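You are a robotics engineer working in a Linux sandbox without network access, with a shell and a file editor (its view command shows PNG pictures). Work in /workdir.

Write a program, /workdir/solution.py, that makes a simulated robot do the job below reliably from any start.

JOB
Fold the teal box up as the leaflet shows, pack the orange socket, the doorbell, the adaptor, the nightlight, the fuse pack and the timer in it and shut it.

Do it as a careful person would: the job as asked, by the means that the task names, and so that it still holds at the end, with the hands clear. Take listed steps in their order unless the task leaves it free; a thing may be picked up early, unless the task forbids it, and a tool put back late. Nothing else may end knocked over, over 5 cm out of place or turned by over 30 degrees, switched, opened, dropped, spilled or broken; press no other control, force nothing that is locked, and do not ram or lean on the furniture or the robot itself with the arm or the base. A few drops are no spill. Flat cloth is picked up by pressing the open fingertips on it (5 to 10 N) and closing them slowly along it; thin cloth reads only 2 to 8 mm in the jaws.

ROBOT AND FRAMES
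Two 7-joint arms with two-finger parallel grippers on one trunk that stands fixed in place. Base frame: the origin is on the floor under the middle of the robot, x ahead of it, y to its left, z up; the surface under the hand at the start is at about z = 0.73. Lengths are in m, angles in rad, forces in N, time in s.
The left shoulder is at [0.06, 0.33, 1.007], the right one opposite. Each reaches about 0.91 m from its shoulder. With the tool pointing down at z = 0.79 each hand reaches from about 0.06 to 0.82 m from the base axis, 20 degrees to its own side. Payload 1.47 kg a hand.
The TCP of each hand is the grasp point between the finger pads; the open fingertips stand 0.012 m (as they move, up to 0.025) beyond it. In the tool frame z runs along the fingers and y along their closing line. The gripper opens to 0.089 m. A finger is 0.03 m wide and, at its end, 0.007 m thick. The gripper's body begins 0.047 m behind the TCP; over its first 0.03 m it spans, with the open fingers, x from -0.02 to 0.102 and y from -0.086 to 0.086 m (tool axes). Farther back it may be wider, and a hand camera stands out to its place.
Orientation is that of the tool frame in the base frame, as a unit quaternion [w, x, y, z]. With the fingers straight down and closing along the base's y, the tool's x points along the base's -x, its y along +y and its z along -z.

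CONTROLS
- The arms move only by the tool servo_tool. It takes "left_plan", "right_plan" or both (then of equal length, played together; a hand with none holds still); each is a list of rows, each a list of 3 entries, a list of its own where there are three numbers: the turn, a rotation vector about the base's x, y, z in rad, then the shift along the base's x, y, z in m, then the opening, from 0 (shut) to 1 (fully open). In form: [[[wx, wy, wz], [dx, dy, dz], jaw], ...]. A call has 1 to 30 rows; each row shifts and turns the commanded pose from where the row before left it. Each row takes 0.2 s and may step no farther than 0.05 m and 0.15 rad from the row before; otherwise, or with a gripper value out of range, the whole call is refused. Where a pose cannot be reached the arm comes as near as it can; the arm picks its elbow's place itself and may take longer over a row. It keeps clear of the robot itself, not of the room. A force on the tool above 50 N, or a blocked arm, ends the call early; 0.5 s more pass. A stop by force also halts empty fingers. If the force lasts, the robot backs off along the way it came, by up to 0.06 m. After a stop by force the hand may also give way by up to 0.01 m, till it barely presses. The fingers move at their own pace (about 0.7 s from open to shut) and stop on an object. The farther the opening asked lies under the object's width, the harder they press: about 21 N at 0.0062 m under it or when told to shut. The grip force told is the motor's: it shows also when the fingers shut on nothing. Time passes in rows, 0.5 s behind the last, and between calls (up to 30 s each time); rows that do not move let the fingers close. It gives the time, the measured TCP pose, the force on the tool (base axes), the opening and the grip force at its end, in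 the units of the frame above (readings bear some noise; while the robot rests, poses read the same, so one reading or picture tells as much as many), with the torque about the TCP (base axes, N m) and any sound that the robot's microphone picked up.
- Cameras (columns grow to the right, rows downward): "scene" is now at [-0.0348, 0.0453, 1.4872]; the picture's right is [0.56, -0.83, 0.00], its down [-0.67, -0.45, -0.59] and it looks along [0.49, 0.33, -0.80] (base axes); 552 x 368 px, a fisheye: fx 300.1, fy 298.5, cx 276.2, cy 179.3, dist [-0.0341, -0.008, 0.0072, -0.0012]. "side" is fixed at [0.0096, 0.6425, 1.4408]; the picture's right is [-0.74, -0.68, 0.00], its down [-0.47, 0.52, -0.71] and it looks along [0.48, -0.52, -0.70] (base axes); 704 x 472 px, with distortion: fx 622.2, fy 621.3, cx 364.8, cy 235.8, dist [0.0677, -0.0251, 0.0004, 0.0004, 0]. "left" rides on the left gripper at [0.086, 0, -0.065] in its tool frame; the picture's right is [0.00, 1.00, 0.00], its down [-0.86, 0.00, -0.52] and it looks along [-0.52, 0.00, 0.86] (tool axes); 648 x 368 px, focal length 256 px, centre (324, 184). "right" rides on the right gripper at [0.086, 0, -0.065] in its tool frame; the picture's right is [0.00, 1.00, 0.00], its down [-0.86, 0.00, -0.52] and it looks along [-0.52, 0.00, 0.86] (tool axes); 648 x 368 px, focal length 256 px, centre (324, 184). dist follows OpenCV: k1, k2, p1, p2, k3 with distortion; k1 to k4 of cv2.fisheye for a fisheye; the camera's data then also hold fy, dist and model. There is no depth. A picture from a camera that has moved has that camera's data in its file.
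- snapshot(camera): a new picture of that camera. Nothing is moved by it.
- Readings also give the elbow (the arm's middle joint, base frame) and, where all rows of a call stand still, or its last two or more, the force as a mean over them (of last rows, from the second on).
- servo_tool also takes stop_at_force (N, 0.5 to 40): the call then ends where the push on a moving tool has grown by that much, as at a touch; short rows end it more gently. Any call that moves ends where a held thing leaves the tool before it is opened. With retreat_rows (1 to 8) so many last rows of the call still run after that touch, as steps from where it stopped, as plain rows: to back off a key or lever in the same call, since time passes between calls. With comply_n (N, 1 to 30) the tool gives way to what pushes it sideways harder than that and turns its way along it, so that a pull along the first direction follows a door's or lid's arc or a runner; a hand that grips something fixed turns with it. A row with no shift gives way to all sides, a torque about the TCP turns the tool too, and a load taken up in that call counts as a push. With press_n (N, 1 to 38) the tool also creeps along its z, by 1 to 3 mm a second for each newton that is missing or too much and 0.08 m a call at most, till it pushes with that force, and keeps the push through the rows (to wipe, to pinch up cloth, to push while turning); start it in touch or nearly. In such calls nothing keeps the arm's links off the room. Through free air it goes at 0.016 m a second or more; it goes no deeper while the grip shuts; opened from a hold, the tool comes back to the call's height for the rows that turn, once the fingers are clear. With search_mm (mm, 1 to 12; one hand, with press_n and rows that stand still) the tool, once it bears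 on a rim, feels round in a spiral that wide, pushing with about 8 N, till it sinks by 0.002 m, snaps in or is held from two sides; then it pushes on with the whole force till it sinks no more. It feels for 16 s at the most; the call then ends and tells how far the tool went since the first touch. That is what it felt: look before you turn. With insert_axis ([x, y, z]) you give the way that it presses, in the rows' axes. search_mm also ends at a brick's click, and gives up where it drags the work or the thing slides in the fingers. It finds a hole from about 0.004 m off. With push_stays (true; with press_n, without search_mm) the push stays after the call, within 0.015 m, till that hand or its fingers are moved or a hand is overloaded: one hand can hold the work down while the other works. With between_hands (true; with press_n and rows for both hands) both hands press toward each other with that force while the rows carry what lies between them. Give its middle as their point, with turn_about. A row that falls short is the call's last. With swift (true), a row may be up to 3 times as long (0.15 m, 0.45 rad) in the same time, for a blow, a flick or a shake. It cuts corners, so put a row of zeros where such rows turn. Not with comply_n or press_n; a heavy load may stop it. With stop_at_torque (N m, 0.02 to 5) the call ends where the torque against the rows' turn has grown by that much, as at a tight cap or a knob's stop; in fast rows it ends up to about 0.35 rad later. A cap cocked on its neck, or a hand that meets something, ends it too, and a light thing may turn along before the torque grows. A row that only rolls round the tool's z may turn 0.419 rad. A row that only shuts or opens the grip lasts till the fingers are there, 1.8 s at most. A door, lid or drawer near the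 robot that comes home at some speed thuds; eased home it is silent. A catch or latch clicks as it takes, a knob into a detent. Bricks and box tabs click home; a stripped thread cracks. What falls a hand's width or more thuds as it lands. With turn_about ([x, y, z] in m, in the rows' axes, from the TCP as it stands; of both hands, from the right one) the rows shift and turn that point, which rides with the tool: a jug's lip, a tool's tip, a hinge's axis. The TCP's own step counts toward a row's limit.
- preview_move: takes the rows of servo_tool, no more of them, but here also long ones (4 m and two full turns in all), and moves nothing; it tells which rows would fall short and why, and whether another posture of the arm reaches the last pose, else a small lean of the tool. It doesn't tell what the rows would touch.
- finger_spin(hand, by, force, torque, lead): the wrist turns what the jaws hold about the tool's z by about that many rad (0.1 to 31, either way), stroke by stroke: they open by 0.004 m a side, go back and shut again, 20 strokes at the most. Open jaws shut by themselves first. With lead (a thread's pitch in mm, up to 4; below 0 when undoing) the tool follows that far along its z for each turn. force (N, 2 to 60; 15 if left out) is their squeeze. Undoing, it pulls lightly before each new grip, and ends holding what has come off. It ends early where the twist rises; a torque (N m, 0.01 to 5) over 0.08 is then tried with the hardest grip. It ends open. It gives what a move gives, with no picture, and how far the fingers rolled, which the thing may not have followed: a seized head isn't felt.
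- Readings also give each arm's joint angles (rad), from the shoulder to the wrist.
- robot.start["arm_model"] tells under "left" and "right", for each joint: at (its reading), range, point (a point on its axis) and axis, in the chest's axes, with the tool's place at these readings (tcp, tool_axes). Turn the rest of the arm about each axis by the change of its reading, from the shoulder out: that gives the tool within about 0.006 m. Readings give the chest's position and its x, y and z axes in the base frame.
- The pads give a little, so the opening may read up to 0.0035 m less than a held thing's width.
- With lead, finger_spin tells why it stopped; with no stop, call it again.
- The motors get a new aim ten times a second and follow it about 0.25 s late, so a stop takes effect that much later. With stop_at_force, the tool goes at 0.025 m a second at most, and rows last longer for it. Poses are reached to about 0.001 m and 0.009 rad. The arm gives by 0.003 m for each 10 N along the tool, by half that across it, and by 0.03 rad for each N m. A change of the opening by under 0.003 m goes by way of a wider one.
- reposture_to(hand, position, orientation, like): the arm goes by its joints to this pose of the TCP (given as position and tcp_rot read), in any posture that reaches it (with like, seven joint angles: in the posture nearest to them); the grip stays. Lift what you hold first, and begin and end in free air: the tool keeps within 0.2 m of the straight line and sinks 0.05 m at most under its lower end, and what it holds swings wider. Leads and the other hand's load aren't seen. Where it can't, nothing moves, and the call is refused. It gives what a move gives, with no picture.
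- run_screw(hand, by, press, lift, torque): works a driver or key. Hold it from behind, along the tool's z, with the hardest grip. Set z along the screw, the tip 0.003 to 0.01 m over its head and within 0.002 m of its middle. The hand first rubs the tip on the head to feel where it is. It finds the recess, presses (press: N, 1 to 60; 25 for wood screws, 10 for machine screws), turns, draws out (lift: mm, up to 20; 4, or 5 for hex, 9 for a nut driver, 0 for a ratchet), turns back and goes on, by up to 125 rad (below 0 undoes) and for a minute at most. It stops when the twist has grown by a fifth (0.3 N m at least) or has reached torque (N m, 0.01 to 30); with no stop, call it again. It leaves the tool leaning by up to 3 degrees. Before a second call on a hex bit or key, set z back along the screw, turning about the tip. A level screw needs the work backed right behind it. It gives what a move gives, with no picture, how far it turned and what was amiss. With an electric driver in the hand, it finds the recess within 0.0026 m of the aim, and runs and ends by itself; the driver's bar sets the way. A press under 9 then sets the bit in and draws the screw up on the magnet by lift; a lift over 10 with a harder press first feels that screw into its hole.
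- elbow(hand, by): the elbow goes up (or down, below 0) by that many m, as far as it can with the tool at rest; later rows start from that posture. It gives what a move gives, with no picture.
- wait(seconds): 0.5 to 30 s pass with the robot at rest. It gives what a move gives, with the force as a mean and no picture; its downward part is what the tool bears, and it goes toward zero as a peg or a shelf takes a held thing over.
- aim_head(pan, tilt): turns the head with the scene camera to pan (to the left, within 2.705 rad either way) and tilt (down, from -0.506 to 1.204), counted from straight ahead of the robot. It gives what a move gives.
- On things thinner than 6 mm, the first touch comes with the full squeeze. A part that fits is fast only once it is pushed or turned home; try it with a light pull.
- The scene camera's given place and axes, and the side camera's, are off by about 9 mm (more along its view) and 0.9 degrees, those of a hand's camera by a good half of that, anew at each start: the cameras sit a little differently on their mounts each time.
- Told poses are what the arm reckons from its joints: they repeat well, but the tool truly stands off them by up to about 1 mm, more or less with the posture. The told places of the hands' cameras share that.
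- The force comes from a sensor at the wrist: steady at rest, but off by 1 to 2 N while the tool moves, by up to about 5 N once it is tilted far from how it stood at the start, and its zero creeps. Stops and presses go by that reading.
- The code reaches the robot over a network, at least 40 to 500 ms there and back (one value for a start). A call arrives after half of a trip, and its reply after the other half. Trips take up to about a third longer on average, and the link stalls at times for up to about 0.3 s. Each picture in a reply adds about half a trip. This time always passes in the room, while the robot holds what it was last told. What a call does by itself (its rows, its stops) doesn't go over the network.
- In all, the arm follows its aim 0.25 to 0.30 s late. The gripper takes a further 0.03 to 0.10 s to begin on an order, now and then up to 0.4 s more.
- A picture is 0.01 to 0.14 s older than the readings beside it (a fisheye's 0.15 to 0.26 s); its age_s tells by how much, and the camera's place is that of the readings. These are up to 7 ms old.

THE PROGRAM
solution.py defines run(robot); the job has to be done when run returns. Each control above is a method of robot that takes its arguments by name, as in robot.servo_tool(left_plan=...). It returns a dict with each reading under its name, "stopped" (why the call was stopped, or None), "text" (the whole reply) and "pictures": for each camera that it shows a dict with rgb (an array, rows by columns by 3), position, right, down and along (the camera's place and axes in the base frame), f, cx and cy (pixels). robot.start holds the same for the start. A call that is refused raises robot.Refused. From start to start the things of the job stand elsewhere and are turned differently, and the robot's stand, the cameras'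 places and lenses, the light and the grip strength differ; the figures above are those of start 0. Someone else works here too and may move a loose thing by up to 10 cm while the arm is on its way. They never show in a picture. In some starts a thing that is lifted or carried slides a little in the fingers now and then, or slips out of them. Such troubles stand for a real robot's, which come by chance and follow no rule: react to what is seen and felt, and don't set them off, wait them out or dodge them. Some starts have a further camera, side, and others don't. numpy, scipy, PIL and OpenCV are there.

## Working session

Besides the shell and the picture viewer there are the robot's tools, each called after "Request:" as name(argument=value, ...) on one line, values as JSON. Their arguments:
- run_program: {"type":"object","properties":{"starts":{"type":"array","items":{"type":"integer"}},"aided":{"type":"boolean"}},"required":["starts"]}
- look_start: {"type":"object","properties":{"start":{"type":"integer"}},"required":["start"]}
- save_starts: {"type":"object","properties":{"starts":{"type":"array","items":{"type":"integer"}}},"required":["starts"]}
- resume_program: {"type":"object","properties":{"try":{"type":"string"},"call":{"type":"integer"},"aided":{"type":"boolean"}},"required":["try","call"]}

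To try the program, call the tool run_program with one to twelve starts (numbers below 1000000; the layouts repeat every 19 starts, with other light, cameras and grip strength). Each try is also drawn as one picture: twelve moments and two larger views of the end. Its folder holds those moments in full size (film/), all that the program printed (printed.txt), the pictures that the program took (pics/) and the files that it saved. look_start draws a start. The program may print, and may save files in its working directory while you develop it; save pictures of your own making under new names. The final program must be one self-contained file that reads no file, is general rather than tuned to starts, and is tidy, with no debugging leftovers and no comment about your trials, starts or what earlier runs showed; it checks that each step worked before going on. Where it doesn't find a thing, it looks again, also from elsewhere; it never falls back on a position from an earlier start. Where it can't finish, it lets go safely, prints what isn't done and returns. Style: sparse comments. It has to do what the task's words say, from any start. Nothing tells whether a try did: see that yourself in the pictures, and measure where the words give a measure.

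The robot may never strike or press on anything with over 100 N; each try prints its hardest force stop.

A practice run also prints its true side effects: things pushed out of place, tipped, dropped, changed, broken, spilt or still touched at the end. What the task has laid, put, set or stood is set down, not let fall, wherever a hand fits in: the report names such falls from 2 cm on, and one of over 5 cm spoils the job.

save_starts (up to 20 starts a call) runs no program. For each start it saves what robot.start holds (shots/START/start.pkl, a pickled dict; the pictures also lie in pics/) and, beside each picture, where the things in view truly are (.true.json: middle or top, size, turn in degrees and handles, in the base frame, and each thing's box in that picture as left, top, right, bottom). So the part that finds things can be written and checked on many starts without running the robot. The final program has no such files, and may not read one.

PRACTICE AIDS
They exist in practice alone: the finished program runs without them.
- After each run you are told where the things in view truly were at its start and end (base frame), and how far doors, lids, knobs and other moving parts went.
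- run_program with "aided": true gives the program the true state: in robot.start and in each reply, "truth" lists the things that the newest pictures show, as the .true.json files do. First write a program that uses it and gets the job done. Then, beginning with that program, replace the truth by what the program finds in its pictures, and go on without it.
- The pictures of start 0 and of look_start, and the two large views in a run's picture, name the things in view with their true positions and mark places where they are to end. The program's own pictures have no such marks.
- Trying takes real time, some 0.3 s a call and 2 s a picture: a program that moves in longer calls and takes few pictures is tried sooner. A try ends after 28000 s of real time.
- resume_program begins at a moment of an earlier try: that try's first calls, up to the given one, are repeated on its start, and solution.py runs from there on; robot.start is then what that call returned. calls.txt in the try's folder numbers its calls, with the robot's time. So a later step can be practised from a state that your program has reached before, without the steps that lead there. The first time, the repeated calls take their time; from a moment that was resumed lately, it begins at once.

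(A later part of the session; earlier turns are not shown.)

Request:
run_program(starts=[106,107,108,109,110,111,112,113,114,115,116,117], aided=true)

```text
start 106: the program ran to its end; ended at 1287 s after 578 calls; force stops 0; side effects: pk adaptor was dropped, not set down; adaptor was let fall 7 cm into its place; picture: runs/063_start106/film.png
truly, at the start (base frame, m): teal box middle [0.6, -0.181, 0.731], turned -177.0 degrees; orange socket middle [0.415, 0.0, 0.74], turned 177.0 degrees; teal box inside top [0.6, -0.183, 0.733], turned -177.0 degrees; doorbell middle [0.386, 0.141, 0.74], turned -140.0 degrees; adaptor middle [0.507, 0.117, 0.74], turned -179.0 degrees; nightlight middle [0.564, 0.226, 0.74], turned 164.0 degrees; fuse pack middle [0.462, 0.248, 0.74], turned -18.0 degrees; timer middle [0.645, 0.088, 0.74], turned 168.0 degrees; teal box right side middle [0.484, -0.186, 0.731], turned to 0.0 degrees (shut 90.0, open 0.0); teal box right front ear middle [0.48, -0.087, 0.731], turned to -0.0 degrees (shut 90.0, open 0.0); teal box right back ear middle [0.489, -0.285, 0.731], turned to 0.0 degrees (shut 90.0, open 0.0); teal box front wall middle [0.596, -0.082, 0.731], turned to -0.0 degrees (shut 90.0, open 0.0); teal box wall top middle [0.594, -0.055, 0.731], turned to -0.0 degrees (shut 90.0, open 0.0); teal box back wall middle [0.605, -0.28, 0.731], turned to -0.0 degrees (shut 90.0, open 0.0); teal box inner wall middle [0.593, -0.027, 0.731], turned to -0.0 degrees (shut 90.0, open 0.0); teal box right lid wing middle [0.504, -0.381, 0.731], turned to 0.0 degrees (shut 90.0, open 0.0)
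truly, at the end (base frame, m): teal box middle [0.374, -0.001, 0.731], turned -90.0 degrees; orange socket middle [0.425, -0.033, 0.743], turned 89.0 degrees; teal box inside top [0.376, -0.001, 0.733], turned -90.0 degrees; doorbell middle [0.332, -0.007, 0.743], turned -89.0 degrees; adaptor middle [0.367, 0.043, 0.743], turned 180.0 degrees; nightlight middle [0.425, 0.051, 0.743], turned -179.0 degrees; fuse pack middle [0.379, -0.004, 0.743], turned -90.0 degrees; timer middle [0.366, 0.045, 0.763], turned -180.0 degrees; teal box right lid wing middle [0.379, -0.089, 0.762], turned to 87.7 degrees (shut 90.0, open 0.0); teal box left lid wing middle [0.377, 0.087, 0.762], turned to 87.8 degrees (shut 90.0, open 0.0); teal box right side middle [0.375, -0.093, 0.756], turned to 89.2 degrees (shut 90.0, open 0.0); teal box left side middle [0.373, 0.091, 0.756], turned to 89.6 degrees (shut 90.0, open 0.0); teal box right back ear middle [0.445, -0.065, 0.756], turned to 89.4 degrees (shut 90.0, open 0.0); teal box left back ear middle [0.444, 0.064, 0.756], turned to 89.4 degrees (shut 90.0, open 0.0); teal box right front ear middle [0.303, -0.064, 0.756], turned to 89.6 degrees (shut 90.0, open 0.0); teal box left front ear middle [0.303, 0.061, 0.756], turned to 89.6 degrees (shut 90.0, open 0.0)
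truly, parts that move: teal box right side turns from 90 (shut) to 0 (open) degrees: 0 at the start, 0 to 138 on the way, 89.2 at the end; teal box right front ear turns from 90 (shut) to 0 (open) degrees: -0 at the start, -4.9 to 145.3 on the way, 89.6 at the end; teal box right back ear turns from 90 (shut) to 0 (open) degrees: 0 at the start, -5.1 to 162 on the way, 89.4 at the end; teal box front wall turns from 90 (shut) to 0 (open) degrees: -0 at the start, -0 to 91 on the way, 89.4 at the end; teal box wall top turns from 90 (shut) to 0 (open) degrees: -0 at the start, -0 to 98 on the way, 85.2 at the end; teal box back wall turns from 90 (shut) to 0 (open) degrees: -0 at the start, -0.4 to 89.8 on the way, 87.4 at the end; teal box inner wall turns from 90 (shut) to 0 (open) degrees: -0 at the start, -0 to 108 on the way, 94 at the end; teal box right lid wing turns from 90 (shut) to 0 (open) degrees: 0 at the start, -0.1 to 107.7 on the way, 87.7 at the end

start 107: the program ran to its end; ended at 1132 s after 518 calls; force stops 0; side effects: none; picture: runs/063_start107/film.png
truly, at the start (base frame, m): teal box middle [0.525, -0.052, 0.731], turned -143.0 degrees; orange socket middle [0.406, 0.305, 0.74], turned 152.0 degrees; teal box inside top [0.526, -0.054, 0.733], turned -143.0 degrees; doorbell middle [0.426, 0.188, 0.74], turned 75.0 degrees; adaptor middle [0.531, 0.188, 0.74], turned -94.0 degrees; nightlight middle [0.677, 0.277, 0.74], turned 83.0 degrees; fuse pack middle [0.506, 0.318, 0.74], turned -30.0 degrees; timer middle [0.634, 0.158, 0.74], turned -35.0 degrees; teal box left side middle [0.617, 0.018, 0.731], turned to 0.0 degrees (shut 90.0, open 0.0); teal box front wall middle [0.465, 0.026, 0.731], turned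 to -0.0 degrees (shut 90.0, open 0.0); teal box back wall middle [0.585, -0.131, 0.731], turned to -0.0 degrees (shut 90.0, open 0.0); teal box wall top middle [0.448, 0.048, 0.731], turned to -0.0 degrees (shut 90.0, open 0.0); teal box left front ear middle [0.556, 0.098, 0.731], turned to -0.0 degrees (shut 90.0, open 0.0); teal box left back ear middle [0.676, -0.06, 0.731], turned to 0.0 degrees (shut 90.0, open 0.0); teal box right side middle [0.432, -0.123, 0.731], turned to 0.0 degrees (shut 90.0, open 0.0); teal box inner wall middle [0.431, 0.07, 0.731], turned to -0.0 degrees (shut 90.0, open 0.0)
truly, at the end (base frame, m): teal box middle [0.38, 0.001, 0.731], turned -90.0 degrees; orange socket middle [0.429, -0.036, 0.743], turned 90.0 degrees; teal box inside top [0.381, 0.001, 0.733], turned -90.0 degrees; doorbell middle [0.35, 0.113, 0.765], turned -90.0 degrees; adaptor middle [0.573, 0.365, 0.74], turned -90.0 degrees; nightlight middle [0.429, 0.05, 0.743], turned 179.0 degrees; fuse pack middle [0.506, 0.318, 0.74], turned -30.0 degrees; timer middle [0.716, 0.359, 0.74], turned 180.0 degrees; teal box right lid wing middle [0.531, -0.097, 0.825], turned to 55.6 degrees (shut 90.0, open 0.0); teal box left lid wing middle [0.531, 0.098, 0.825], turned to 55.0 degrees (shut 90.0, open 0.0); teal box right side middle [0.38, -0.091, 0.756], turned to 88.9 degrees (shut 90.0, open 0.0); teal box left side middle [0.379, 0.092, 0.756], turned to 89.7 degrees (shut 90.0, open 0.0); teal box right back ear middle [0.45, -0.064, 0.756], turned to 91.1 degrees (shut 90.0, open 0.0); teal box left back ear middle [0.45, 0.065, 0.756], turned to 91.4 degrees (shut 90.0, open 0.0); teal box wall top middle [0.309, 0.001, 0.781], turned to 84.6 degrees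 (shut 90.0, open 0.0); teal box inner wall middle [0.312, 0.001, 0.757], turned to 94.5 degrees (shut 90.0, open 0.0)
truly, parts that move: teal box left side turns from 90 (shut) to 0 (open) degrees: 0 at the start, 0 to 136 on the way, 89.7 at the end; teal box front wall turns from 90 (shut) to 0 (open) degrees: -0 at the start, -0 to 90.9 on the way, 89.4 at the end; teal box back wall turns from 90 (shut) to 0 (open) degrees: -0 at the start, -0.3 to 39.6 on the way, 39.6 at the end; teal box wall top turns from 90 (shut) to 0 (open) degrees: -0 at the start, -0 to 97.6 on the way, 84.6 at the end; teal box left front ear turns from 90 (shut) to 0 (open) degrees: -0 at the start, -2.1 to 145.5 on the way, 89.6 at the end; teal box left back ear turns from 90 (shut) to 0 (open) degrees: 0 at the start, -2.2 to 160.3 on the way, 91.4 at the end; teal box right side turns from 90 (shut) to 0 (open) degrees: 0 at the start, 0 to 136.1 on the way, 88.9 at the end; teal box inner wall turns from 90 (shut) to 0 (open) degrees: -0 at the start, -0 to 109.3 on the way, 94.5 at the end
Trouble while trying to pack the things: the doorbell was not found
Trouble while trying to pack the things: the doorbell was not found
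Trouble while trying to pack the things: the doorbell was not found
Trouble while trying to pack the things: the doorbell was not found

start 108: the program ran to its end; ended at 1332 s after 637 calls; force stops 0; side effects: pk socket was dropped, not set down; orange socket was let fall 6 cm into its place; picture: runs/063_start108/film.png
truly, at the start (base frame, m): teal box middle [0.41, -0.159, 0.732], turned -157.0 degrees; orange socket middle [0.334, 0.068, 0.74], turned -52.0 degrees; teal box inside top [0.411, -0.16, 0.733], turned -157.0 degrees; doorbell middle [0.49, 0.074, 0.74], turned -61.0 degrees; adaptor middle [0.481, 0.16, 0.74], turned -17.0 degrees; nightlight middle [0.54, 0.254, 0.74], turned -79.0 degrees; fuse pack middle [0.382, 0.199, 0.74], turned 5.0 degrees; timer middle [0.576, 0.052, 0.74], turned 31.0 degrees; teal box left side middle [0.517, -0.114, 0.732], turned to -0.0 degrees (shut 90.0, open 0.0); teal box front wall middle [0.372, -0.068, 0.732], turned to -0.0 degrees (shut 90.0, open 0.0); teal box back wall middle [0.448, -0.25, 0.732], turned to -0.1 degrees (shut 90.0, open 0.0); teal box left front ear middle [0.479, -0.022, 0.732], turned to -0.0 degrees (shut 90.0, open 0.0); teal box wall top middle [0.361, -0.042, 0.732], turned to 0.0 degrees (shut 90.0, open 0.0); teal box left back ear middle [0.555, -0.205, 0.732], turned to -0.0 degrees (shut 90.0, open 0.0); teal box right side middle [0.303, -0.203, 0.732], turned to -0.0 degrees (shut 90.0, open 0.0); teal box inner wall middle [0.351, -0.017, 0.732], turned to 0.0 degrees (shut 90.0, open 0.0)
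truly, at the end (base frame, m): teal box middle [0.332, 0.003, 0.731], turned -91.0 degrees; orange socket middle [0.339, 0.046, 0.743], turned 90.0 degrees; teal box left lid wing middle [0.338, 0.091, 0.781], turned to 87.3 degrees (shut 90.0, open 0.0); teal box right lid wing middle [0.333, -0.085, 0.781], turned to 87.2 degrees (shut 90.0, open 0.0); teal box left side middle [0.335, 0.095, 0.756], turned to 89.0 degrees (shut 90.0, open 0.0); teal box right side middle [0.33, -0.089, 0.756], turned to 88.9 degrees (shut 90.0, open 0.0); teal box lid middle [0.343, 0.003, 0.798], turned to 79.3 degrees (shut 90.0, open 0.0); teal box lid flap middle [0.272, 0.004, 0.796], turned to 92.3 degrees (shut 90.0, open 0.0); teal box wall top middle [0.261, 0.005, 0.781], turned to 84.6 degrees (shut 90.0, open 0.0); teal box inner wall middle [0.265, 0.004, 0.757], turned to 94.6 degrees (shut 90.0, open 0.0); teal box front wall middle [0.258, 0.005, 0.756], turned to 89.4 degrees (shut 90.0, open 0.0); teal box back wall middle [0.408, 0.001, 0.756], turned to 86.0 degrees (shut 90.0, open 0.0)
truly, parts that move: teal box left side turns from 90 (shut) to 0 (open) degrees: -0 at the start, -0 to 135.7 on the way, 89 at the end; teal box front wall turns from 90 (shut) to 0 (open) degrees: -0 at the start, -0 to 90.8 on the way, 89.4 at the end; teal box back wall turns from 90 (shut) to 0 (open) degrees: -0.1 at the start, -0.7 to 90.5 on the way, 86 at the end; teal box left front ear turns from 90 (shut) to 0 (open) degrees: -0 at the start, -1.7 to 145.3 on the way, 89.6 at the end; teal box wall top turns from 90 (shut) to 0 (open) degrees: 0 at the start, -0.1 to 97.4 on the way, 84.6 at the end; teal box left back ear turns from 90 (shut) to 0 (open) degrees: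 -0 at the start, -1.7 to 159.9 on the way, 89.3 at the end; teal box right side turns from 90 (shut) to 0 (open) degrees: -0 at the start, -0 to 137.8 on the way, 88.9 at the end; teal box inner wall turns from 90 (shut) to 0 (open) degrees: 0 at the start, 0 to 109.3 on the way, 94.6 at the end
Trouble while trying to tuck the flap in: the flap does not go in
Trouble while trying to tuck the flap in: the flap does not go in
Trouble while trying to tuck the flap in: the flap does not go in
Trouble while trying to tuck the flap in: the flap does not go in

start 109: the program ran to its end; ended at 1065 s after 531 calls; force stops 0; side effects: none; picture: runs/063_start109/film.png
truly, at the start (base frame, m): teal box middle [0.446, -0.164, 0.731], turned 167.0 degrees; orange socket middle [0.497, 0.214, 0.74], turned -79.0 degrees; teal box inside top [0.445, -0.166, 0.733], turned 167.0 degrees; doorbell middle [0.391, 0.175, 0.74], turned -14.0 degrees; adaptor middle [0.555, 0.125, 0.74], turned -80.0 degrees; nightlight middle [0.326, 0.081, 0.74], turned 151.0 degrees; fuse pack middle [0.463, 0.102, 0.74], turned 34.0 degrees; timer middle [0.647, 0.193, 0.74], turned -143.0 degrees; teal box front wall middle [0.468, -0.068, 0.731], turned to -0.0 degrees (shut 90.0, open 0.0); teal box wall top middle [0.474, -0.041, 0.731], turned to -0.0 degrees (shut 90.0, open 0.0); teal box inner wall middle [0.481, -0.014, 0.731], turned to -0.0 degrees (shut 90.0, open 0.0); teal box right front ear middle [0.355, -0.04, 0.731], turned to -0.0 degrees (shut 90.0, open 0.0); teal box right side middle [0.332, -0.138, 0.731], turned to 0.0 degrees (shut 90.0, open 0.0); teal box left front ear middle [0.581, -0.093, 0.731], turned to -0.0 degrees (shut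 90.0, open 0.0); teal box left side middle [0.559, -0.191, 0.731], turned to 0.0 degrees (shut 90.0, open 0.0); teal box back wall middle [0.423, -0.26, 0.731], turned to -0.0 degrees (shut 90.0, open 0.0)
truly, at the end (base frame, m): teal box middle [0.377, 0.0, 0.731], turned -91.0 degrees; orange socket middle [0.426, -0.036, 0.743], turned 89.0 degrees; teal box inside top [0.379, 0.0, 0.733], turned -91.0 degrees; doorbell middle [0.332, -0.005, 0.743], turned -91.0 degrees; adaptor middle [0.369, -0.056, 0.743], turned 179.0 degrees; nightlight middle [0.428, 0.045, 0.743], turned 177.0 degrees; fuse pack middle [0.376, -0.004, 0.743], turned 89.0 degrees; timer middle [0.367, 0.049, 0.743], turned -1.0 degrees; teal box left lid wing middle [0.382, 0.088, 0.762], turned to 87.7 degrees (shut 90.0, open 0.0); teal box right lid wing middle [0.379, -0.088, 0.762], turned to 87.7 degrees (shut 90.0, open 0.0); teal box left side middle [0.378, 0.092, 0.756], turned to 89.2 degrees (shut 90.0, open 0.0); teal box right side middle [0.375, -0.092, 0.756], turned to 89.2 degrees (shut 90.0, open 0.0); teal box left back ear middle [0.448, 0.063, 0.756], turned to 90.9 degrees (shut 90.0, open 0.0); teal box right back ear middle [0.446, -0.065, 0.756], turned to 91.3 degrees (shut 90.0, open 0.0); teal box left front ear middle [0.307, 0.064, 0.756], turned to 89.6 degrees (shut 90.0, open 0.0); teal box right front ear middle [0.305, -0.061, 0.756], turned to 89.6 degrees (shut 90.0, open 0.0)
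truly, parts that move: teal box front wall turns from 90 (shut) to 0 (open) degrees: -0 at the start, -0 to 90.8 on the way, 89.4 at the end; teal box wall top turns from 90 (shut) to 0 (open) degrees: -0 at the start, -0 to 97.5 on the way, 84.2 at the end; teal box inner wall turns from 90 (shut) to 0 (open) degrees: -0 at the start, -0 to 108.9 on the way, 94.9 at the end; teal box right front ear turns from 90 (shut) to 0 (open) degrees: -0 at the start, -2.8 to 147.4 on the way, 89.6 at the end; teal box right side turns from 90 (shut) to 0 (open) degrees: 0 at the start, 0 to 136.5 on the way, 89.2 at the end; teal box left front ear turns from 90 (shut) to 0 (open) degrees: -0 at the start, -2.3 to 146.3 on the way, 89.6 at the end; teal box left side turns from 90 (shut) to 0 (open) degrees: 0 at the start, 0 to 136.2 on the way, 89.2 at the end; teal box back wall turns from 90 (shut) to 0 (open) degrees: -0 at the start, -0.3 to 90 on the way, 88.1 at the end

start 110: the program ran to its end; ended at 1174 s after 559 calls; force stops 0; side effects: pk bell was dropped, not set down; doorbell was let fall 7 cm into its place; picture: runs/063_start110/film.png
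truly, at the start (base frame, m): teal box middle [0.343, -0.042, 0.731], turned 170.0 degrees; orange socket middle [0.301, 0.166, 0.743], turned 61.0 degrees; teal box inside top [0.343, -0.043, 0.733], turned 170.0 degrees; doorbell middle [0.36, 0.364, 0.74], turned -77.0 degrees; adaptor middle [0.226, 0.138, 0.74], turned -162.0 degrees; nightlight middle [0.5, 0.165, 0.74], turned -63.0 degrees; fuse pack middle [0.417, 0.244, 0.74], turned -154.0 degrees; timer middle [0.624, 0.219, 0.74], turned 176.0 degrees; teal box left front ear middle [0.474, 0.038, 0.732], turned to -0.0 degrees (shut 90.0, open 0.0); teal box left side middle [0.457, -0.061, 0.732], turned to -0.0 degrees (shut 90.0, open 0.0); teal box front wall middle [0.359, 0.056, 0.732], turned to 0.0 degrees (shut 90.0, open 0.0); teal box wall top middle [0.364, 0.083, 0.732], turned to -0.0 degrees (shut 90.0, open 0.0); teal box inner wall middle [0.368, 0.11, 0.731], turned to -0.0 degrees (shut 90.0, open 0.0); box leaflet middle [0.706, -0.06, 0.863], turned -81.0 degrees; teal box left back ear middle [0.441, -0.158, 0.731], turned to 0.0 degrees (shut 90.0, open 0.0); teal box back wall middle [0.326, -0.139, 0.731], turned to -0.0 degrees (shut 90.0, open 0.0)
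truly, at the end (base frame, m): teal box middle [0.344, -0.001, 0.731], turned -90.0 degrees; orange socket middle [0.394, -0.039, 0.743], turned 89.0 degrees; teal box inside top [0.346, -0.001, 0.733], turned -90.0 degrees; doorbell middle [0.298, -0.006, 0.743], turned -91.0 degrees; adaptor middle [0.338, -0.055, 0.743], turned 180.0 degrees; nightlight middle [0.395, 0.05, 0.743], turned 180.0 degrees; fuse pack middle [0.346, -0.006, 0.743], turned 90.0 degrees; timer middle [0.334, 0.051, 0.743], turned -1.0 degrees; teal box left lid wing middle [0.348, 0.087, 0.762], turned to 87.7 degrees (shut 90.0, open 0.0); teal box right lid wing middle [0.347, -0.089, 0.762], turned to 87.7 degrees (shut 90.0, open 0.0); teal box left side middle [0.345, 0.091, 0.756], turned to 89.2 degrees (shut 90.0, open 0.0); teal box right side middle [0.343, -0.093, 0.756], turned to 89.2 degrees (shut 90.0, open 0.0); teal box left back ear middle [0.415, 0.063, 0.756], turned to 90.0 degrees (shut 90.0, open 0.0); teal box left front ear middle [0.273, 0.062, 0.756], turned to 89.6 degrees (shut 90.0, open 0.0); teal box right front ear middle [0.273, -0.063, 0.756], turned to 89.6 degrees (shut 90.0, open 0.0); teal box lid middle [0.351, -0.001, 0.781], turned to 92.1 degrees (shut 90.0, open 0.0)
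truly, parts that move: teal box left front ear turns from 90 (shut) to 0 (open) degrees: -0 at the start, -1.6 to 144.9 on the way, 89.6 at the end; teal box left side turns from 90 (shut) to 0 (open) degrees: -0 at the start, -0 to 135.6 on the way, 89.2 at the end; teal box front wall turns from 90 (shut) to 0 (open) degrees: 0 at the start, 0 to 90.7 on the way, 89.4 at the end; teal box wall top turns from 90 (shut) to 0 (open) degrees: -0 at the start, -0 to 97.4 on the way, 84.1 at the end; teal box inner wall turns from 90 (shut) to 0 (open) degrees: -0 at the start, -0 to 109.4 on the way, 95 at the end; teal box left back ear turns from 90 (shut) to 0 (open) degrees: 0 at the start, -1.6 to 160.5 on the way, 90 at the end; teal box back wall turns from 90 (shut) to 0 (open) degrees: -0 at the start, -0.5 to 90.4 on the way, 87.6 at the end; teal box left lid wing turns from 90 (shut) to 0 (open) degrees: 0 at the start, -0.1 to 107.3 on the way, 87.7 at the end

start 111: the program ran to its end; ended at 1136 s after 530 calls; force stops 0; side effects: none; picture: runs/063_start111/film.png
truly, at the start (base frame, m): teal box middle [0.402, 0.021, 0.731], turned -154.0 degrees; orange socket middle [0.325, 0.209, 0.74], turned -152.0 degrees; teal box inside top [0.403, 0.02, 0.733], turned -154.0 degrees; doorbell middle [0.557, 0.164, 0.74], turned -104.0 degrees; adaptor middle [0.645, 0.248, 0.74], turned 165.0 degrees; nightlight middle [0.278, 0.352, 0.74], turned 3.0 degrees; fuse pack middle [0.504, 0.29, 0.74], turned 30.0 degrees; timer middle [0.438, 0.189, 0.743], turned -67.0 degrees; teal box back wall middle [0.445, -0.067, 0.731], turned to -0.0 degrees (shut 90.0, open 0.0); teal box left back ear middle [0.549, -0.016, 0.731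], turned to 0.0 degrees (shut 90.0, open 0.0); teal box left side middle [0.506, 0.072, 0.731], turned to -0.0 degrees (shut 90.0, open 0.0); teal box lid middle [0.486, -0.151, 0.731], turned to 0.0 degrees (shut 90.0, open 0.0); teal box left lid wing middle [0.583, -0.108, 0.731], turned to 0.0 degrees (shut 90.0, open 0.0); teal box right back ear middle [0.341, -0.118, 0.731], turned to 0.0 degrees (shut 90.0, open 0.0); teal box front wall middle [0.359, 0.11, 0.731], turned to -0.0 degrees (shut 90.0, open 0.0); teal box right side middle [0.298, -0.03, 0.731], turned to 0.0 degrees (shut 90.0, open 0.0)
truly, at the end (base frame, m): teal box middle [0.357, -0.001, 0.731], turned -91.0 degrees; orange socket middle [0.406, -0.039, 0.743], turned -91.0 degrees; teal box inside top [0.359, -0.001, 0.733], turned -91.0 degrees; doorbell middle [0.31, -0.004, 0.743], turned -91.0 degrees; adaptor middle [0.35, -0.055, 0.743], turned 179.0 degrees; nightlight middle [0.408, 0.046, 0.743], turned 179.0 degrees; fuse pack middle [0.358, -0.005, 0.743], turned -91.0 degrees; timer middle [0.348, 0.05, 0.743], turned -1.0 degrees; teal box left lid wing middle [0.362, 0.086, 0.762], turned to 87.7 degrees (shut 90.0, open 0.0); teal box right lid wing middle [0.36, -0.089, 0.762], turned to 87.7 degrees (shut 90.0, open 0.0); teal box left side middle [0.358, 0.09, 0.756], turned to 89.2 degrees (shut 90.0, open 0.0); teal box right side middle [0.356, -0.093, 0.756], turned to 89.2 degrees (shut 90.0, open 0.0); teal box right back ear middle [0.427, -0.067, 0.756], turned to 89.7 degrees (shut 90.0, open 0.0); teal box left back ear middle [0.429, 0.062, 0.756], turned to 89.4 degrees (shut 90.0, open 0.0); teal box left front ear middle [0.287, 0.062, 0.756], turned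 to 89.6 degrees (shut 90.0, open 0.0); teal box right front ear middle [0.285, -0.063, 0.756], turned to 89.6 degrees (shut 90.0, open 0.0)
truly, parts that move: teal box back wall turns from 90 (shut) to 0 (open) degrees: -0 at the start, -0.4 to 90.5 on the way, 87.5 at the end; teal box left back ear turns from 90 (shut) to 0 (open) degrees: 0 at the start, -4 to 161.2 on the way, 89.4 at the end; teal box left side turns from 90 (shut) to 0 (open) degrees: -0 at the start, -0 to 137.3 on the way, 89.2 at the end; teal box lid turns from 90 (shut) to 0 (open) degrees: 0 at the start, -0.4 to 92.4 on the way, 92.4 at the end; teal box left lid wing turns from 90 (shut) to 0 (open) degrees: 0 at the start, 0 to 107.4 on the way, 87.7 at the end; teal box right back ear turns from 90 (shut) to 0 (open) degrees: 0 at the start, -2.5 to 161.3 on the way, 89.7 at the end; teal box front wall turns from 90 (shut) to 0 (open) degrees: -0 at the start, -0 to 90.8 on the way, 89.4 at the end; teal box right side turns from 90 (shut) to 0 (open) degrees: 0 at the start, 0 to 136.2 on the way, 89.2 at the end

start 112: the program ran to its end; ended at 1059 s after 563 calls; force stops 0; side effects: none; picture: runs/063_start112/film.png
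truly, at the start (base frame, m): teal box middle [0.386, -0.214, 0.731], turned 171.0 degrees; orange socket middle [0.26, -0.008, 0.74], turned 7.0 degrees; teal box inside top [0.386, -0.216, 0.733], turned 171.0 degrees; doorbell middle [0.46, 0.031, 0.74], turned 75.0 degrees; adaptor middle [0.487, 0.135, 0.74], turned 49.0 degrees; nightlight middle [0.575, -0.054, 0.74], turned -81.0 degrees; fuse pack middle [0.525, 0.246, 0.74], turned -121.0 degrees; timer middle [0.327, 0.145, 0.74], turned 136.0 degrees; box leaflet middle [0.778, -0.124, 0.863], turned -80.0 degrees; teal box left side middle [0.501, -0.233, 0.731], turned to 0.0 degrees (shut 90.0, open 0.0); teal box left front ear middle [0.517, -0.134, 0.731], turned to -0.0 degrees (shut 90.0, open 0.0); teal box left back ear middle [0.486, -0.329, 0.731], turned to 0.0 degrees (shut 90.0, open 0.0); teal box left lid wing middle [0.46, -0.424, 0.731], turned to 0.0 degrees (shut 90.0, open 0.0); teal box front wall middle [0.402, -0.117, 0.731], turned to -0.0 degrees (shut 90.0, open 0.0); teal box back wall middle [0.371, -0.312, 0.731], turned to -0.0 degrees (shut 90.0, open 0.0); teal box wall top middle [0.406, -0.089, 0.731], turned to -0.0 degrees (shut 90.0, open 0.0)
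truly, at the end (base frame, m): teal box middle [0.379, -0.001, 0.731], turned -90.0 degrees; orange socket middle [0.43, -0.038, 0.743], turned -90.0 degrees; teal box inside top [0.381, -0.001, 0.733], turned -90.0 degrees; doorbell middle [0.348, 0.066, 0.766], turned -90.0 degrees; adaptor middle [0.466, 0.269, 0.74], turned 45.0 degrees; nightlight middle [0.431, 0.047, 0.743], turned 179.0 degrees; fuse pack middle [0.549, 0.275, 0.74], turned -90.0 degrees; timer middle [0.334, 0.275, 0.74], turned 90.0 degrees; teal box right lid wing middle [0.531, -0.1, 0.824], turned to 55.0 degrees (shut 90.0, open 0.0); teal box left lid wing middle [0.532, 0.096, 0.824], turned to 55.3 degrees (shut 90.0, open 0.0); teal box right side middle [0.379, -0.093, 0.756], turned to 89.0 degrees (shut 90.0, open 0.0); teal box left side middle [0.38, 0.091, 0.756], turned to 89.6 degrees (shut 90.0, open 0.0); teal box right back ear middle [0.45, -0.066, 0.756], turned to 90.1 degrees (shut 90.0, open 0.0); teal box left back ear middle [0.451, 0.063, 0.756], turned to 88.7 degrees (shut 90.0, open 0.0); teal box wall top middle [0.308, -0.001, 0.781], turned to 83.9 degrees (shut 90.0, open 0.0); teal box inner wall middle [0.312, -0.001, 0.757], turned to 95.2 degrees (shut 90.0, open 0.0)
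truly, parts that move: teal box left side turns from 90 (shut) to 0 (open) degrees: 0 at the start, 0 to 136.1 on the way, 89.6 at the end; teal box left front ear turns from 90 (shut) to 0 (open) degrees: -0 at the start, -2.2 to 144.6 on the way, 89.6 at the end; teal box left back ear turns from 90 (shut) to 0 (open) degrees: 0 at the start, -2.3 to 158.8 on the way, 88.7 at the end; teal box left lid wing turns from 90 (shut) to 0 (open) degrees: 0 at the start, 0 to 107.6 on the way, 55.3 at the end; teal box front wall turns from 90 (shut) to 0 (open) degrees: -0 at the start, -0 to 90.7 on the way, 89.4 at the end; teal box back wall turns from 90 (shut) to 0 (open) degrees: -0 at the start, -0.4 to 39.1 on the way, 39.1 at the end; teal box wall top turns from 90 (shut) to 0 (open) degrees: -0 at the start, -0 to 97.9 on the way, 83.9 at the end; teal box inner wall turns from 90 (shut) to 0 (open) degrees: -0 at the start, -0 to 108.7 on the way, 95.2 at the end
Trouble while trying to pack the things: the doorbell was not found
Trouble while trying to pack the things: the doorbell was not found
Trouble while trying to pack the things: the doorbell was not found
Trouble while trying to pack the things: the doorbell was not found

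start 113: the program ran to its end; ended at 1047 s after 434 calls; force stops 0; side effects: none; picture: runs/063_start113/film.png
truly, at the start (base frame, m): teal box middle [0.434, -0.07, 0.731], turned 176.0 degrees; orange socket middle [0.421, 0.162, 0.74], turned 11.0 degrees; teal box inside top [0.434, -0.072, 0.733], turned 176.0 degrees; doorbell middle [0.477, 0.298, 0.74], turned -66.0 degrees; adaptor middle [0.375, 0.316, 0.74], turned 89.0 degrees; nightlight middle [0.652, 0.225, 0.74], turned -63.0 degrees; fuse pack middle [0.553, 0.176, 0.74], turned -64.0 degrees; timer middle [0.663, 0.132, 0.74], turned 130.0 degrees; teal box front wall middle [0.441, 0.028, 0.731], turned to -0.0 degrees (shut 90.0, open 0.0); teal box wall top middle [0.442, 0.056, 0.731], turned to -0.0 degrees (shut 90.0, open 0.0); teal box left side middle [0.55, -0.078, 0.731], turned to 0.0 degrees (shut 90.0, open 0.0); teal box left front ear middle [0.556, 0.021, 0.731], turned to -0.0 degrees (shut 90.0, open 0.0); teal box inner wall middle [0.444, 0.084, 0.731], turned to -0.0 degrees (shut 90.0, open 0.0); teal box back wall middle [0.427, -0.169, 0.731], turned to -0.0 degrees (shut 90.0, open 0.0); teal box right side middle [0.318, -0.062, 0.731], turned to 0.0 degrees (shut 90.0, open 0.0); teal box right front ear middle [0.325, 0.038, 0.731], turned to -0.0 degrees (shut 90.0, open 0.0)
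truly, at the end (base frame, m): teal box middle [0.375, -0.002, 0.731], turned -90.0 degrees; orange socket middle [0.424, -0.039, 0.743], turned 89.0 degrees; teal box inside top [0.376, -0.002, 0.733], turned -90.0 degrees; doorbell middle [0.329, -0.007, 0.743], turned -90.0 degrees; adaptor middle [0.369, -0.057, 0.743], turned 179.0 degrees; nightlight middle [0.426, 0.047, 0.743], turned 179.0 degrees; fuse pack middle [0.373, -0.006, 0.743], turned 90.0 degrees; timer middle [0.364, 0.05, 0.743], turned -1.0 degrees; teal box right lid wing middle [0.378, -0.089, 0.761], turned to 87.8 degrees (shut 90.0, open 0.0); teal box left lid wing middle [0.379, 0.086, 0.761], turned to 87.8 degrees (shut 90.0, open 0.0); teal box right side middle [0.374, -0.093, 0.756], turned to 89.3 degrees (shut 90.0, open 0.0); teal box left side middle [0.375, 0.09, 0.756], turned to 89.3 degrees (shut 90.0, open 0.0); teal box right back ear middle [0.445, -0.066, 0.756], turned to 90.3 degrees (shut 90.0, open 0.0); teal box left back ear middle [0.446, 0.062, 0.756], turned to 90.3 degrees (shut 90.0, open 0.0); teal box left front ear middle [0.304, 0.062, 0.756], turned to 89.6 degrees (shut 90.0, open 0.0); teal box right front ear middle [0.303, -0.064, 0.756], turned to 89.6 degrees (shut 90.0, open 0.0)
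truly, parts that move: teal box front wall turns from 90 (shut) to 0 (open) degrees: -0 at the start, -0 to 91 on the way, 89.4 at the end; teal box wall top turns from 90 (shut) to 0 (open) degrees: -0 at the start, -0 to 97.6 on the way, 85.2 at the end; teal box left side turns from 90 (shut) to 0 (open) degrees: 0 at the start, 0 to 135 on the way, 89.3 at the end; teal box left front ear turns from 90 (shut) to 0 (open) degrees: -0 at the start, -0.9 to 145.2 on the way, 89.6 at the end; teal box inner wall turns from 90 (shut) to 0 (open) degrees: -0 at the start, -0 to 108.4 on the way, 93.9 at the end; teal box back wall turns from 90 (shut) to 0 (open) degrees: -0 at the start, -0.3 to 90.5 on the way, 88.1 at the end; teal box right side turns from 90 (shut) to 0 (open) degrees: 0 at the start, 0 to 136.9 on the way, 89.3 at the end; teal box right front ear turns from 90 (shut) to 0 (open) degrees: -0 at the start, -3.3 to 145.3 on the way, 89.6 at the end

start 114: the program ran to its end; ended at 992 s after 469 calls; force stops 0; side effects: none; picture: runs/063_start114/film.png
truly, at the start (base frame, m): teal box middle [0.36, 0.038, 0.731], turned 174.0 degrees; orange socket middle [0.27, 0.306, 0.74], turned -83.0 degrees; teal box inside top [0.36, 0.037, 0.733], turned 174.0 degrees; doorbell middle [0.373, 0.267, 0.74], turned 12.0 degrees; adaptor middle [0.495, 0.377, 0.74], turned -111.0 degrees; nightlight middle [0.389, 0.363, 0.74], turned 30.0 degrees; fuse pack middle [0.614, 0.217, 0.74], turned 171.0 degrees; timer middle [0.523, 0.25, 0.74], turned 76.0 degrees; teal box left front ear middle [0.486, 0.125, 0.731], turned to -0.0 degrees (shut 90.0, open 0.0); teal box left side middle [0.475, 0.026, 0.731], turned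 to 0.0 degrees (shut 90.0, open 0.0); teal box front wall middle [0.371, 0.137, 0.731], turned to -0.0 degrees (shut 90.0, open 0.0); teal box wall top middle [0.374, 0.164, 0.731], turned to -0.0 degrees (shut 90.0, open 0.0); teal box inner wall middle [0.377, 0.192, 0.731], turned to -0.0 degrees (shut 90.0, open 0.0); teal box left back ear middle [0.464, -0.072, 0.731], turned to 0.0 degrees (shut 90.0, open 0.0); box leaflet middle [0.658, -0.075, 0.863], turned -92.0 degrees; teal box back wall middle [0.349, -0.06, 0.731], turned to -0.0 degrees (shut 90.0, open 0.0)
truly, at the end (base frame, m): teal box middle [0.323, 0.001, 0.731], turned -90.0 degrees; orange socket middle [0.372, -0.035, 0.743], turned 89.0 degrees; teal box inside top [0.325, 0.001, 0.733], turned -90.0 degrees; doorbell middle [0.281, -0.003, 0.743], turned -90.0 degrees; adaptor middle [0.319, -0.052, 0.743], turned 180.0 degrees; nightlight middle [0.374, 0.048, 0.743], turned 180.0 degrees; fuse pack middle [0.326, -0.002, 0.743], turned -90.0 degrees; timer middle [0.313, 0.053, 0.743], turned 0.0 degrees; teal box left lid wing middle [0.326, 0.089, 0.762], turned to 87.7 degrees (shut 90.0, open 0.0); teal box right lid wing middle [0.326, -0.087, 0.762], turned to 87.7 degrees (shut 90.0, open 0.0); teal box left side middle [0.323, 0.093, 0.756], turned to 89.3 degrees (shut 90.0, open 0.0); teal box right side middle [0.323, -0.091, 0.756], turned to 89.1 degrees (shut 90.0, open 0.0); teal box left back ear middle [0.394, 0.065, 0.756], turned to 90.0 degrees (shut 90.0, open 0.0); teal box right back ear middle [0.393, -0.064, 0.756], turned to 91.1 degrees (shut 90.0, open 0.0); teal box left front ear middle [0.252, 0.064, 0.756], turned to 89.6 degrees (shut 90.0, open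 0.0); teal box right front ear middle [0.252, -0.061, 0.756], turned to 89.6 degrees (shut 90.0, open 0.0)
truly, parts that move: teal box left front ear turns from 90 (shut) to 0 (open) degrees: -0 at the start, -2.2 to 146.2 on the way, 89.6 at the end; teal box left side turns from 90 (shut) to 0 (open) degrees: 0 at the start, 0 to 136.1 on the way, 89.3 at the end; teal box front wall turns from 90 (shut) to 0 (open) degrees: -0 at the start, -0 to 90.7 on the way, 89.4 at the end; teal box wall top turns from 90 (shut) to 0 (open) degrees: -0 at the start, -0 to 97.3 on the way, 83.1 at the end; teal box inner wall turns from 90 (shut) to 0 (open) degrees: -0 at the start, -0 to 109.2 on the way, 96 at the end; teal box left back ear turns from 90 (shut) to 0 (open) degrees: 0 at the start, -2.3 to 159 on the way, 90 at the end; teal box back wall turns from 90 (shut) to 0 (open) degrees: -0 at the start, -0.6 to 90.5 on the way, 88.5 at the end; teal box left lid wing turns from 90 (shut) to 0 (open) degrees: 0 at the start, 0 to 107.5 on the way, 87.7 at the end

start 115: the program ran to its end; ended at 1119 s after 505 calls; force stops 0; side effects: pk bell was dropped, not set down; doorbell was let fall 7 cm into its place; picture: runs/063_start115/film.png
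truly, at the start (base frame, m): teal box middle [0.466, -0.062, 0.731], turned -180.0 degrees; orange socket middle [0.256, 0.146, 0.74], turned 95.0 degrees; teal box inside top [0.466, -0.063, 0.733], turned -180.0 degrees; doorbell middle [0.585, 0.171, 0.74], turned -174.0 degrees; adaptor middle [0.315, 0.355, 0.74], turned 157.0 degrees; nightlight middle [0.612, 0.281, 0.74], turned -26.0 degrees; fuse pack middle [0.395, 0.261, 0.74], turned -86.0 degrees; timer middle [0.385, 0.185, 0.74], turned -177.0 degrees; teal box front wall middle [0.466, 0.037, 0.731], turned to -0.0 degrees (shut 90.0, open 0.0); teal box wall top middle [0.466, 0.065, 0.731], turned to -0.0 degrees (shut 90.0, open 0.0); teal box right side middle [0.35, -0.062, 0.731], turned to 0.0 degrees (shut 90.0, open 0.0); teal box back wall middle [0.467, -0.16, 0.731], turned to -0.0 degrees (shut 90.0, open 0.0); teal box left side middle [0.582, -0.061, 0.731], turned to 0.0 degrees (shut 90.0, open 0.0); teal box inner wall middle [0.466, 0.092, 0.731], turned to -0.0 degrees (shut 90.0, open 0.0); teal box right front ear middle [0.35, 0.038, 0.731], turned to -0.0 degrees (shut 90.0, open 0.0); teal box left front ear middle [0.582, 0.039, 0.731], turned to -0.0 degrees (shut 90.0, open 0.0)
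truly, at the end (base frame, m): teal box middle [0.375, -0.004, 0.731], turned -90.0 degrees; orange socket middle [0.426, -0.041, 0.743], turned 89.0 degrees; teal box inside top [0.377, -0.004, 0.733], turned -90.0 degrees; doorbell middle [0.329, -0.008, 0.743], turned -90.0 degrees; adaptor middle [0.371, -0.06, 0.743], turned 180.0 degrees; nightlight middle [0.427, 0.043, 0.743], turned 0.0 degrees; fuse pack middle [0.376, -0.007, 0.743], turned 89.0 degrees; timer middle [0.366, 0.045, 0.743], turned 0.0 degrees; teal box left lid wing middle [0.38, 0.084, 0.762], turned to 87.7 degrees (shut 90.0, open 0.0); teal box right lid wing middle [0.379, -0.091, 0.762], turned to 87.7 degrees (shut 90.0, open 0.0); teal box left side middle [0.376, 0.088, 0.756], turned to 89.4 degrees (shut 90.0, open 0.0); teal box right side middle [0.375, -0.095, 0.756], turned to 89.2 degrees (shut 90.0, open 0.0); teal box left back ear middle [0.447, 0.06, 0.756], turned to 89.4 degrees (shut 90.0, open 0.0); teal box right back ear middle [0.446, -0.068, 0.756], turned to 89.4 degrees (shut 90.0, open 0.0); teal box left front ear middle [0.305, 0.059, 0.756], turned to 89.6 degrees (shut 90.0, open 0.0); teal box right front ear middle [0.304, -0.066, 0.756], turned to 89.6 degrees (shut 90.0, open 0.0)
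truly, parts that move: teal box front wall turns from 90 (shut) to 0 (open) degrees: -0 at the start, -0 to 90.6 on the way, 89.4 at the end; teal box wall top turns from 90 (shut) to 0 (open) degrees: -0 at the start, -0 to 97.5 on the way, 83.7 at the end; teal box right side turns from 90 (shut) to 0 (open) degrees: 0 at the start, 0 to 136.8 on the way, 89.2 at the end; teal box back wall turns from 90 (shut) to 0 (open) degrees: -0 at the start, -0.3 to 90.1 on the way, 87.4 at the end; teal box left side turns from 90 (shut) to 0 (open) degrees: 0 at the start, 0 to 136 on the way, 89.4 at the end; teal box inner wall turns from 90 (shut) to 0 (open) degrees: -0 at the start, -0 to 109.3 on the way, 95.4 at the end; teal box right front ear turns from 90 (shut) to 0 (open) degrees: -0 at the start, -3.2 to 146.3 on the way, 89.6 at the end; teal box left front ear turns from 90 (shut) to 0 (open) degrees: -0 at the start, -2 to 145.2 on the way, 89.6 at the end

start 116: the program ran to its end; ended at 1222 s after 566 calls; force stops 0; side effects: none; picture: runs/063_start116/film.png
truly, at the start (base frame, m): teal box middle [0.483, -0.193, 0.731], turned 179.0 degrees; orange socket middle [0.496, 0.066, 0.74], turned -170.0 degrees; teal box inside top [0.483, -0.195, 0.733], turned 179.0 degrees; doorbell middle [0.564, 0.179, 0.74], turned 115.0 degrees; adaptor middle [0.726, 0.12, 0.74], turned 20.0 degrees; nightlight middle [0.711, -0.037, 0.74], turned -155.0 degrees; fuse pack middle [0.386, 0.167, 0.74], turned 161.0 degrees; timer middle [0.611, 0.03, 0.74], turned -99.0 degrees; teal box right side middle [0.367, -0.191, 0.731], turned to 0.0 degrees (shut 90.0, open 0.0); teal box front wall middle [0.484, -0.094, 0.731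], turned to -0.0 degrees (shut 90.0, open 0.0); teal box right front ear middle [0.368, -0.091, 0.731], turned to -0.0 degrees (shut 90.0, open 0.0); teal box wall top middle [0.485, -0.066, 0.731], turned to -0.0 degrees (shut 90.0, open 0.0); teal box back wall middle [0.481, -0.292, 0.731], turned to -0.0 degrees (shut 90.0, open 0.0); teal box right back ear middle [0.365, -0.289, 0.731], turned to 0.0 degrees (shut 90.0, open 0.0); teal box inner wall middle [0.485, -0.039, 0.731], turned to -0.0 degrees (shut 90.0, open 0.0); teal box left side middle [0.599, -0.195, 0.731], turned to 0.0 degrees (shut 90.0, open 0.0)
truly, at the end (base frame, m): teal box middle [0.417, -0.001, 0.731], turned -89.0 degrees; orange socket middle [0.468, -0.033, 0.743], turned 90.0 degrees; teal box inside top [0.418, -0.001, 0.733], turned -89.0 degrees; doorbell middle [0.371, -0.006, 0.743], turned -88.0 degrees; adaptor middle [0.413, -0.057, 0.743], turned -179.0 degrees; nightlight middle [0.467, 0.051, 0.743], turned -179.0 degrees; fuse pack middle [0.414, -0.005, 0.743], turned -88.0 degrees; timer middle [0.405, 0.048, 0.743], turned -179.0 degrees; teal box right lid wing middle [0.422, -0.088, 0.762], turned to 87.7 degrees (shut 90.0, open 0.0); teal box left lid wing middle [0.419, 0.087, 0.762], turned to 87.7 degrees (shut 90.0, open 0.0); teal box right side middle [0.418, -0.093, 0.756], turned to 89.2 degrees (shut 90.0, open 0.0); teal box left side middle [0.415, 0.091, 0.756], turned to 89.3 degrees (shut 90.0, open 0.0); teal box right back ear middle [0.489, -0.064, 0.756], turned to 89.5 degrees (shut 90.0, open 0.0); teal box left back ear middle [0.487, 0.065, 0.756], turned to 89.4 degrees (shut 90.0, open 0.0); teal box right front ear middle [0.347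, -0.064, 0.756], turned to 89.6 degrees (shut 90.0, open 0.0); teal box left front ear middle [0.345, 0.061, 0.756], turned to 89.6 degrees (shut 90.0, open 0.0)
truly, parts that move: teal box right side turns from 90 (shut) to 0 (open) degrees: 0 at the start, 0 to 137.6 on the way, 89.2 at the end; teal box front wall turns from 90 (shut) to 0 (open) degrees: -0 at the start, -0 to 90.9 on the way, 89.4 at the end; teal box right front ear turns from 90 (shut) to 0 (open) degrees: -0 at the start, -4.3 to 145.2 on the way, 89.6 at the end; teal box wall top turns from 90 (shut) to 0 (open) degrees: -0 at the start, -0 to 97.5 on the way, 84.7 at the end; teal box back wall turns from 90 (shut) to 0 (open) degrees: -0 at the start, -0.3 to 90.5 on the way, 87.4 at the end; teal box right back ear turns from 90 (shut) to 0 (open) degrees: 0 at the start, -4.5 to 160.5 on the way, 89.5 at the end; teal box inner wall turns from 90 (shut) to 0 (open) degrees: -0 at the start, -0 to 109.4 on the way, 94.4 at the end; teal box left side turns from 90 (shut) to 0 (open) degrees: 0 at the start, 0 to 134.7 on the way, 89.3 at the end

start 117: the program ran to its end; ended at 1155 s after 506 calls; force stops 0; side effects: none; picture: runs/063_start117/film.png
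truly, at the start (base frame, m): teal box middle [0.452, -0.196, 0.731], turned -163.0 degrees; orange socket middle [0.392, 0.067, 0.74], turned 91.0 degrees; teal box inside top [0.452, -0.198, 0.733], turned -163.0 degrees; doorbell middle [0.519, 0.03, 0.74], turned 76.0 degrees; adaptor middle [0.522, 0.115, 0.74], turned -139.0 degrees; nightlight middle [0.309, 0.106, 0.74], turned 179.0 degrees; fuse pack middle [0.646, 0.147, 0.74], turned 70.0 degrees; timer middle [0.631, -0.033, 0.74], turned -97.0 degrees; teal box left back ear middle [0.592, -0.255, 0.731], turned to 0.0 degrees (shut 90.0, open 0.0); teal box left side middle [0.563, -0.162, 0.731], turned to 0.0 degrees (shut 90.0, open 0.0); teal box left lid wing middle [0.611, -0.351, 0.731], turned to 0.0 degrees (shut 90.0, open 0.0); teal box back wall middle [0.481, -0.29, 0.731], turned to -0.0 degrees (shut 90.0, open 0.0); box leaflet middle [0.831, -0.118, 0.863], turned -82.0 degrees; teal box lid middle [0.509, -0.38, 0.731], turned to 0.0 degrees (shut 90.0, open 0.0); teal box left front ear middle [0.533, -0.066, 0.731], turned to -0.0 degrees (shut 90.0, open 0.0); teal box front wall middle [0.423, -0.102, 0.731], turned to -0.0 degrees (shut 90.0, open 0.0)
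truly, at the end (base frame, m): teal box middle [0.37, 0.003, 0.731], turned -90.0 degrees; orange socket middle [0.42, -0.032, 0.743], turned -89.0 degrees; teal box inside top [0.371, 0.003, 0.733], turned -90.0 degrees; doorbell middle [0.324, -0.003, 0.743], turned -90.0 degrees; adaptor middle [0.362, -0.052, 0.743], turned -179.0 degrees; nightlight middle [0.42, 0.05, 0.743], turned 179.0 degrees; fuse pack middle [0.367, -0.002, 0.743], turned 90.0 degrees; timer middle [0.358, 0.056, 0.743], turned 180.0 degrees; teal box right lid wing middle [0.374, -0.085, 0.762], turned to 87.7 degrees (shut 90.0, open 0.0); teal box left lid wing middle [0.374, 0.091, 0.762], turned to 87.8 degrees (shut 90.0, open 0.0); teal box right side middle [0.37, -0.089, 0.756], turned to 89.2 degrees (shut 90.0, open 0.0); teal box left side middle [0.37, 0.095, 0.756], turned to 89.4 degrees (shut 90.0, open 0.0); teal box left back ear middle [0.441, 0.067, 0.756], turned to 89.4 degrees (shut 90.0, open 0.0); teal box right back ear middle [0.441, -0.061, 0.756], turned to 89.6 degrees (shut 90.0, open 0.0); teal box right front ear middle [0.299, -0.06, 0.756], turned to 89.6 degrees (shut 90.0, open 0.0); teal box left front ear middle [0.299, 0.065, 0.756], turned to 89.6 degrees (shut 90.0, open 0.0)
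truly, parts that move: teal box left back ear turns from 90 (shut) to 0 (open) degrees: 0 at the start, -1.3 to 162.8 on the way, 89.4 at the end; teal box left side turns from 90 (shut) to 0 (open) degrees: 0 at the start, 0 to 135.3 on the way, 89.4 at the end; teal box left lid wing turns from 90 (shut) to 0 (open) degrees: 0 at the start, 0 to 108 on the way, 87.8 at the end; teal box back wall turns from 90 (shut) to 0 (open) degrees: -0 at the start, -0.6 to 90.5 on the way, 87.4 at the end; teal box lid turns from 90 (shut) to 0 (open) degrees: 0 at the start, -0.3 to 92.5 on the way, 92.5 at the end; teal box left front ear turns from 90 (shut) to 0 (open) degrees: -0 at the start, -1.2 to 143.9 on the way, 89.6 at the end; teal box front wall turns from 90 (shut) to 0 (open) degrees: -0 at the start, -0 to 90.9 on the way, 89.4 at the end; teal box right side turns from 90 (shut) to 0 (open) degrees: 0 at the start, 0 to 137.3 on the way, 89.2 at the end
```

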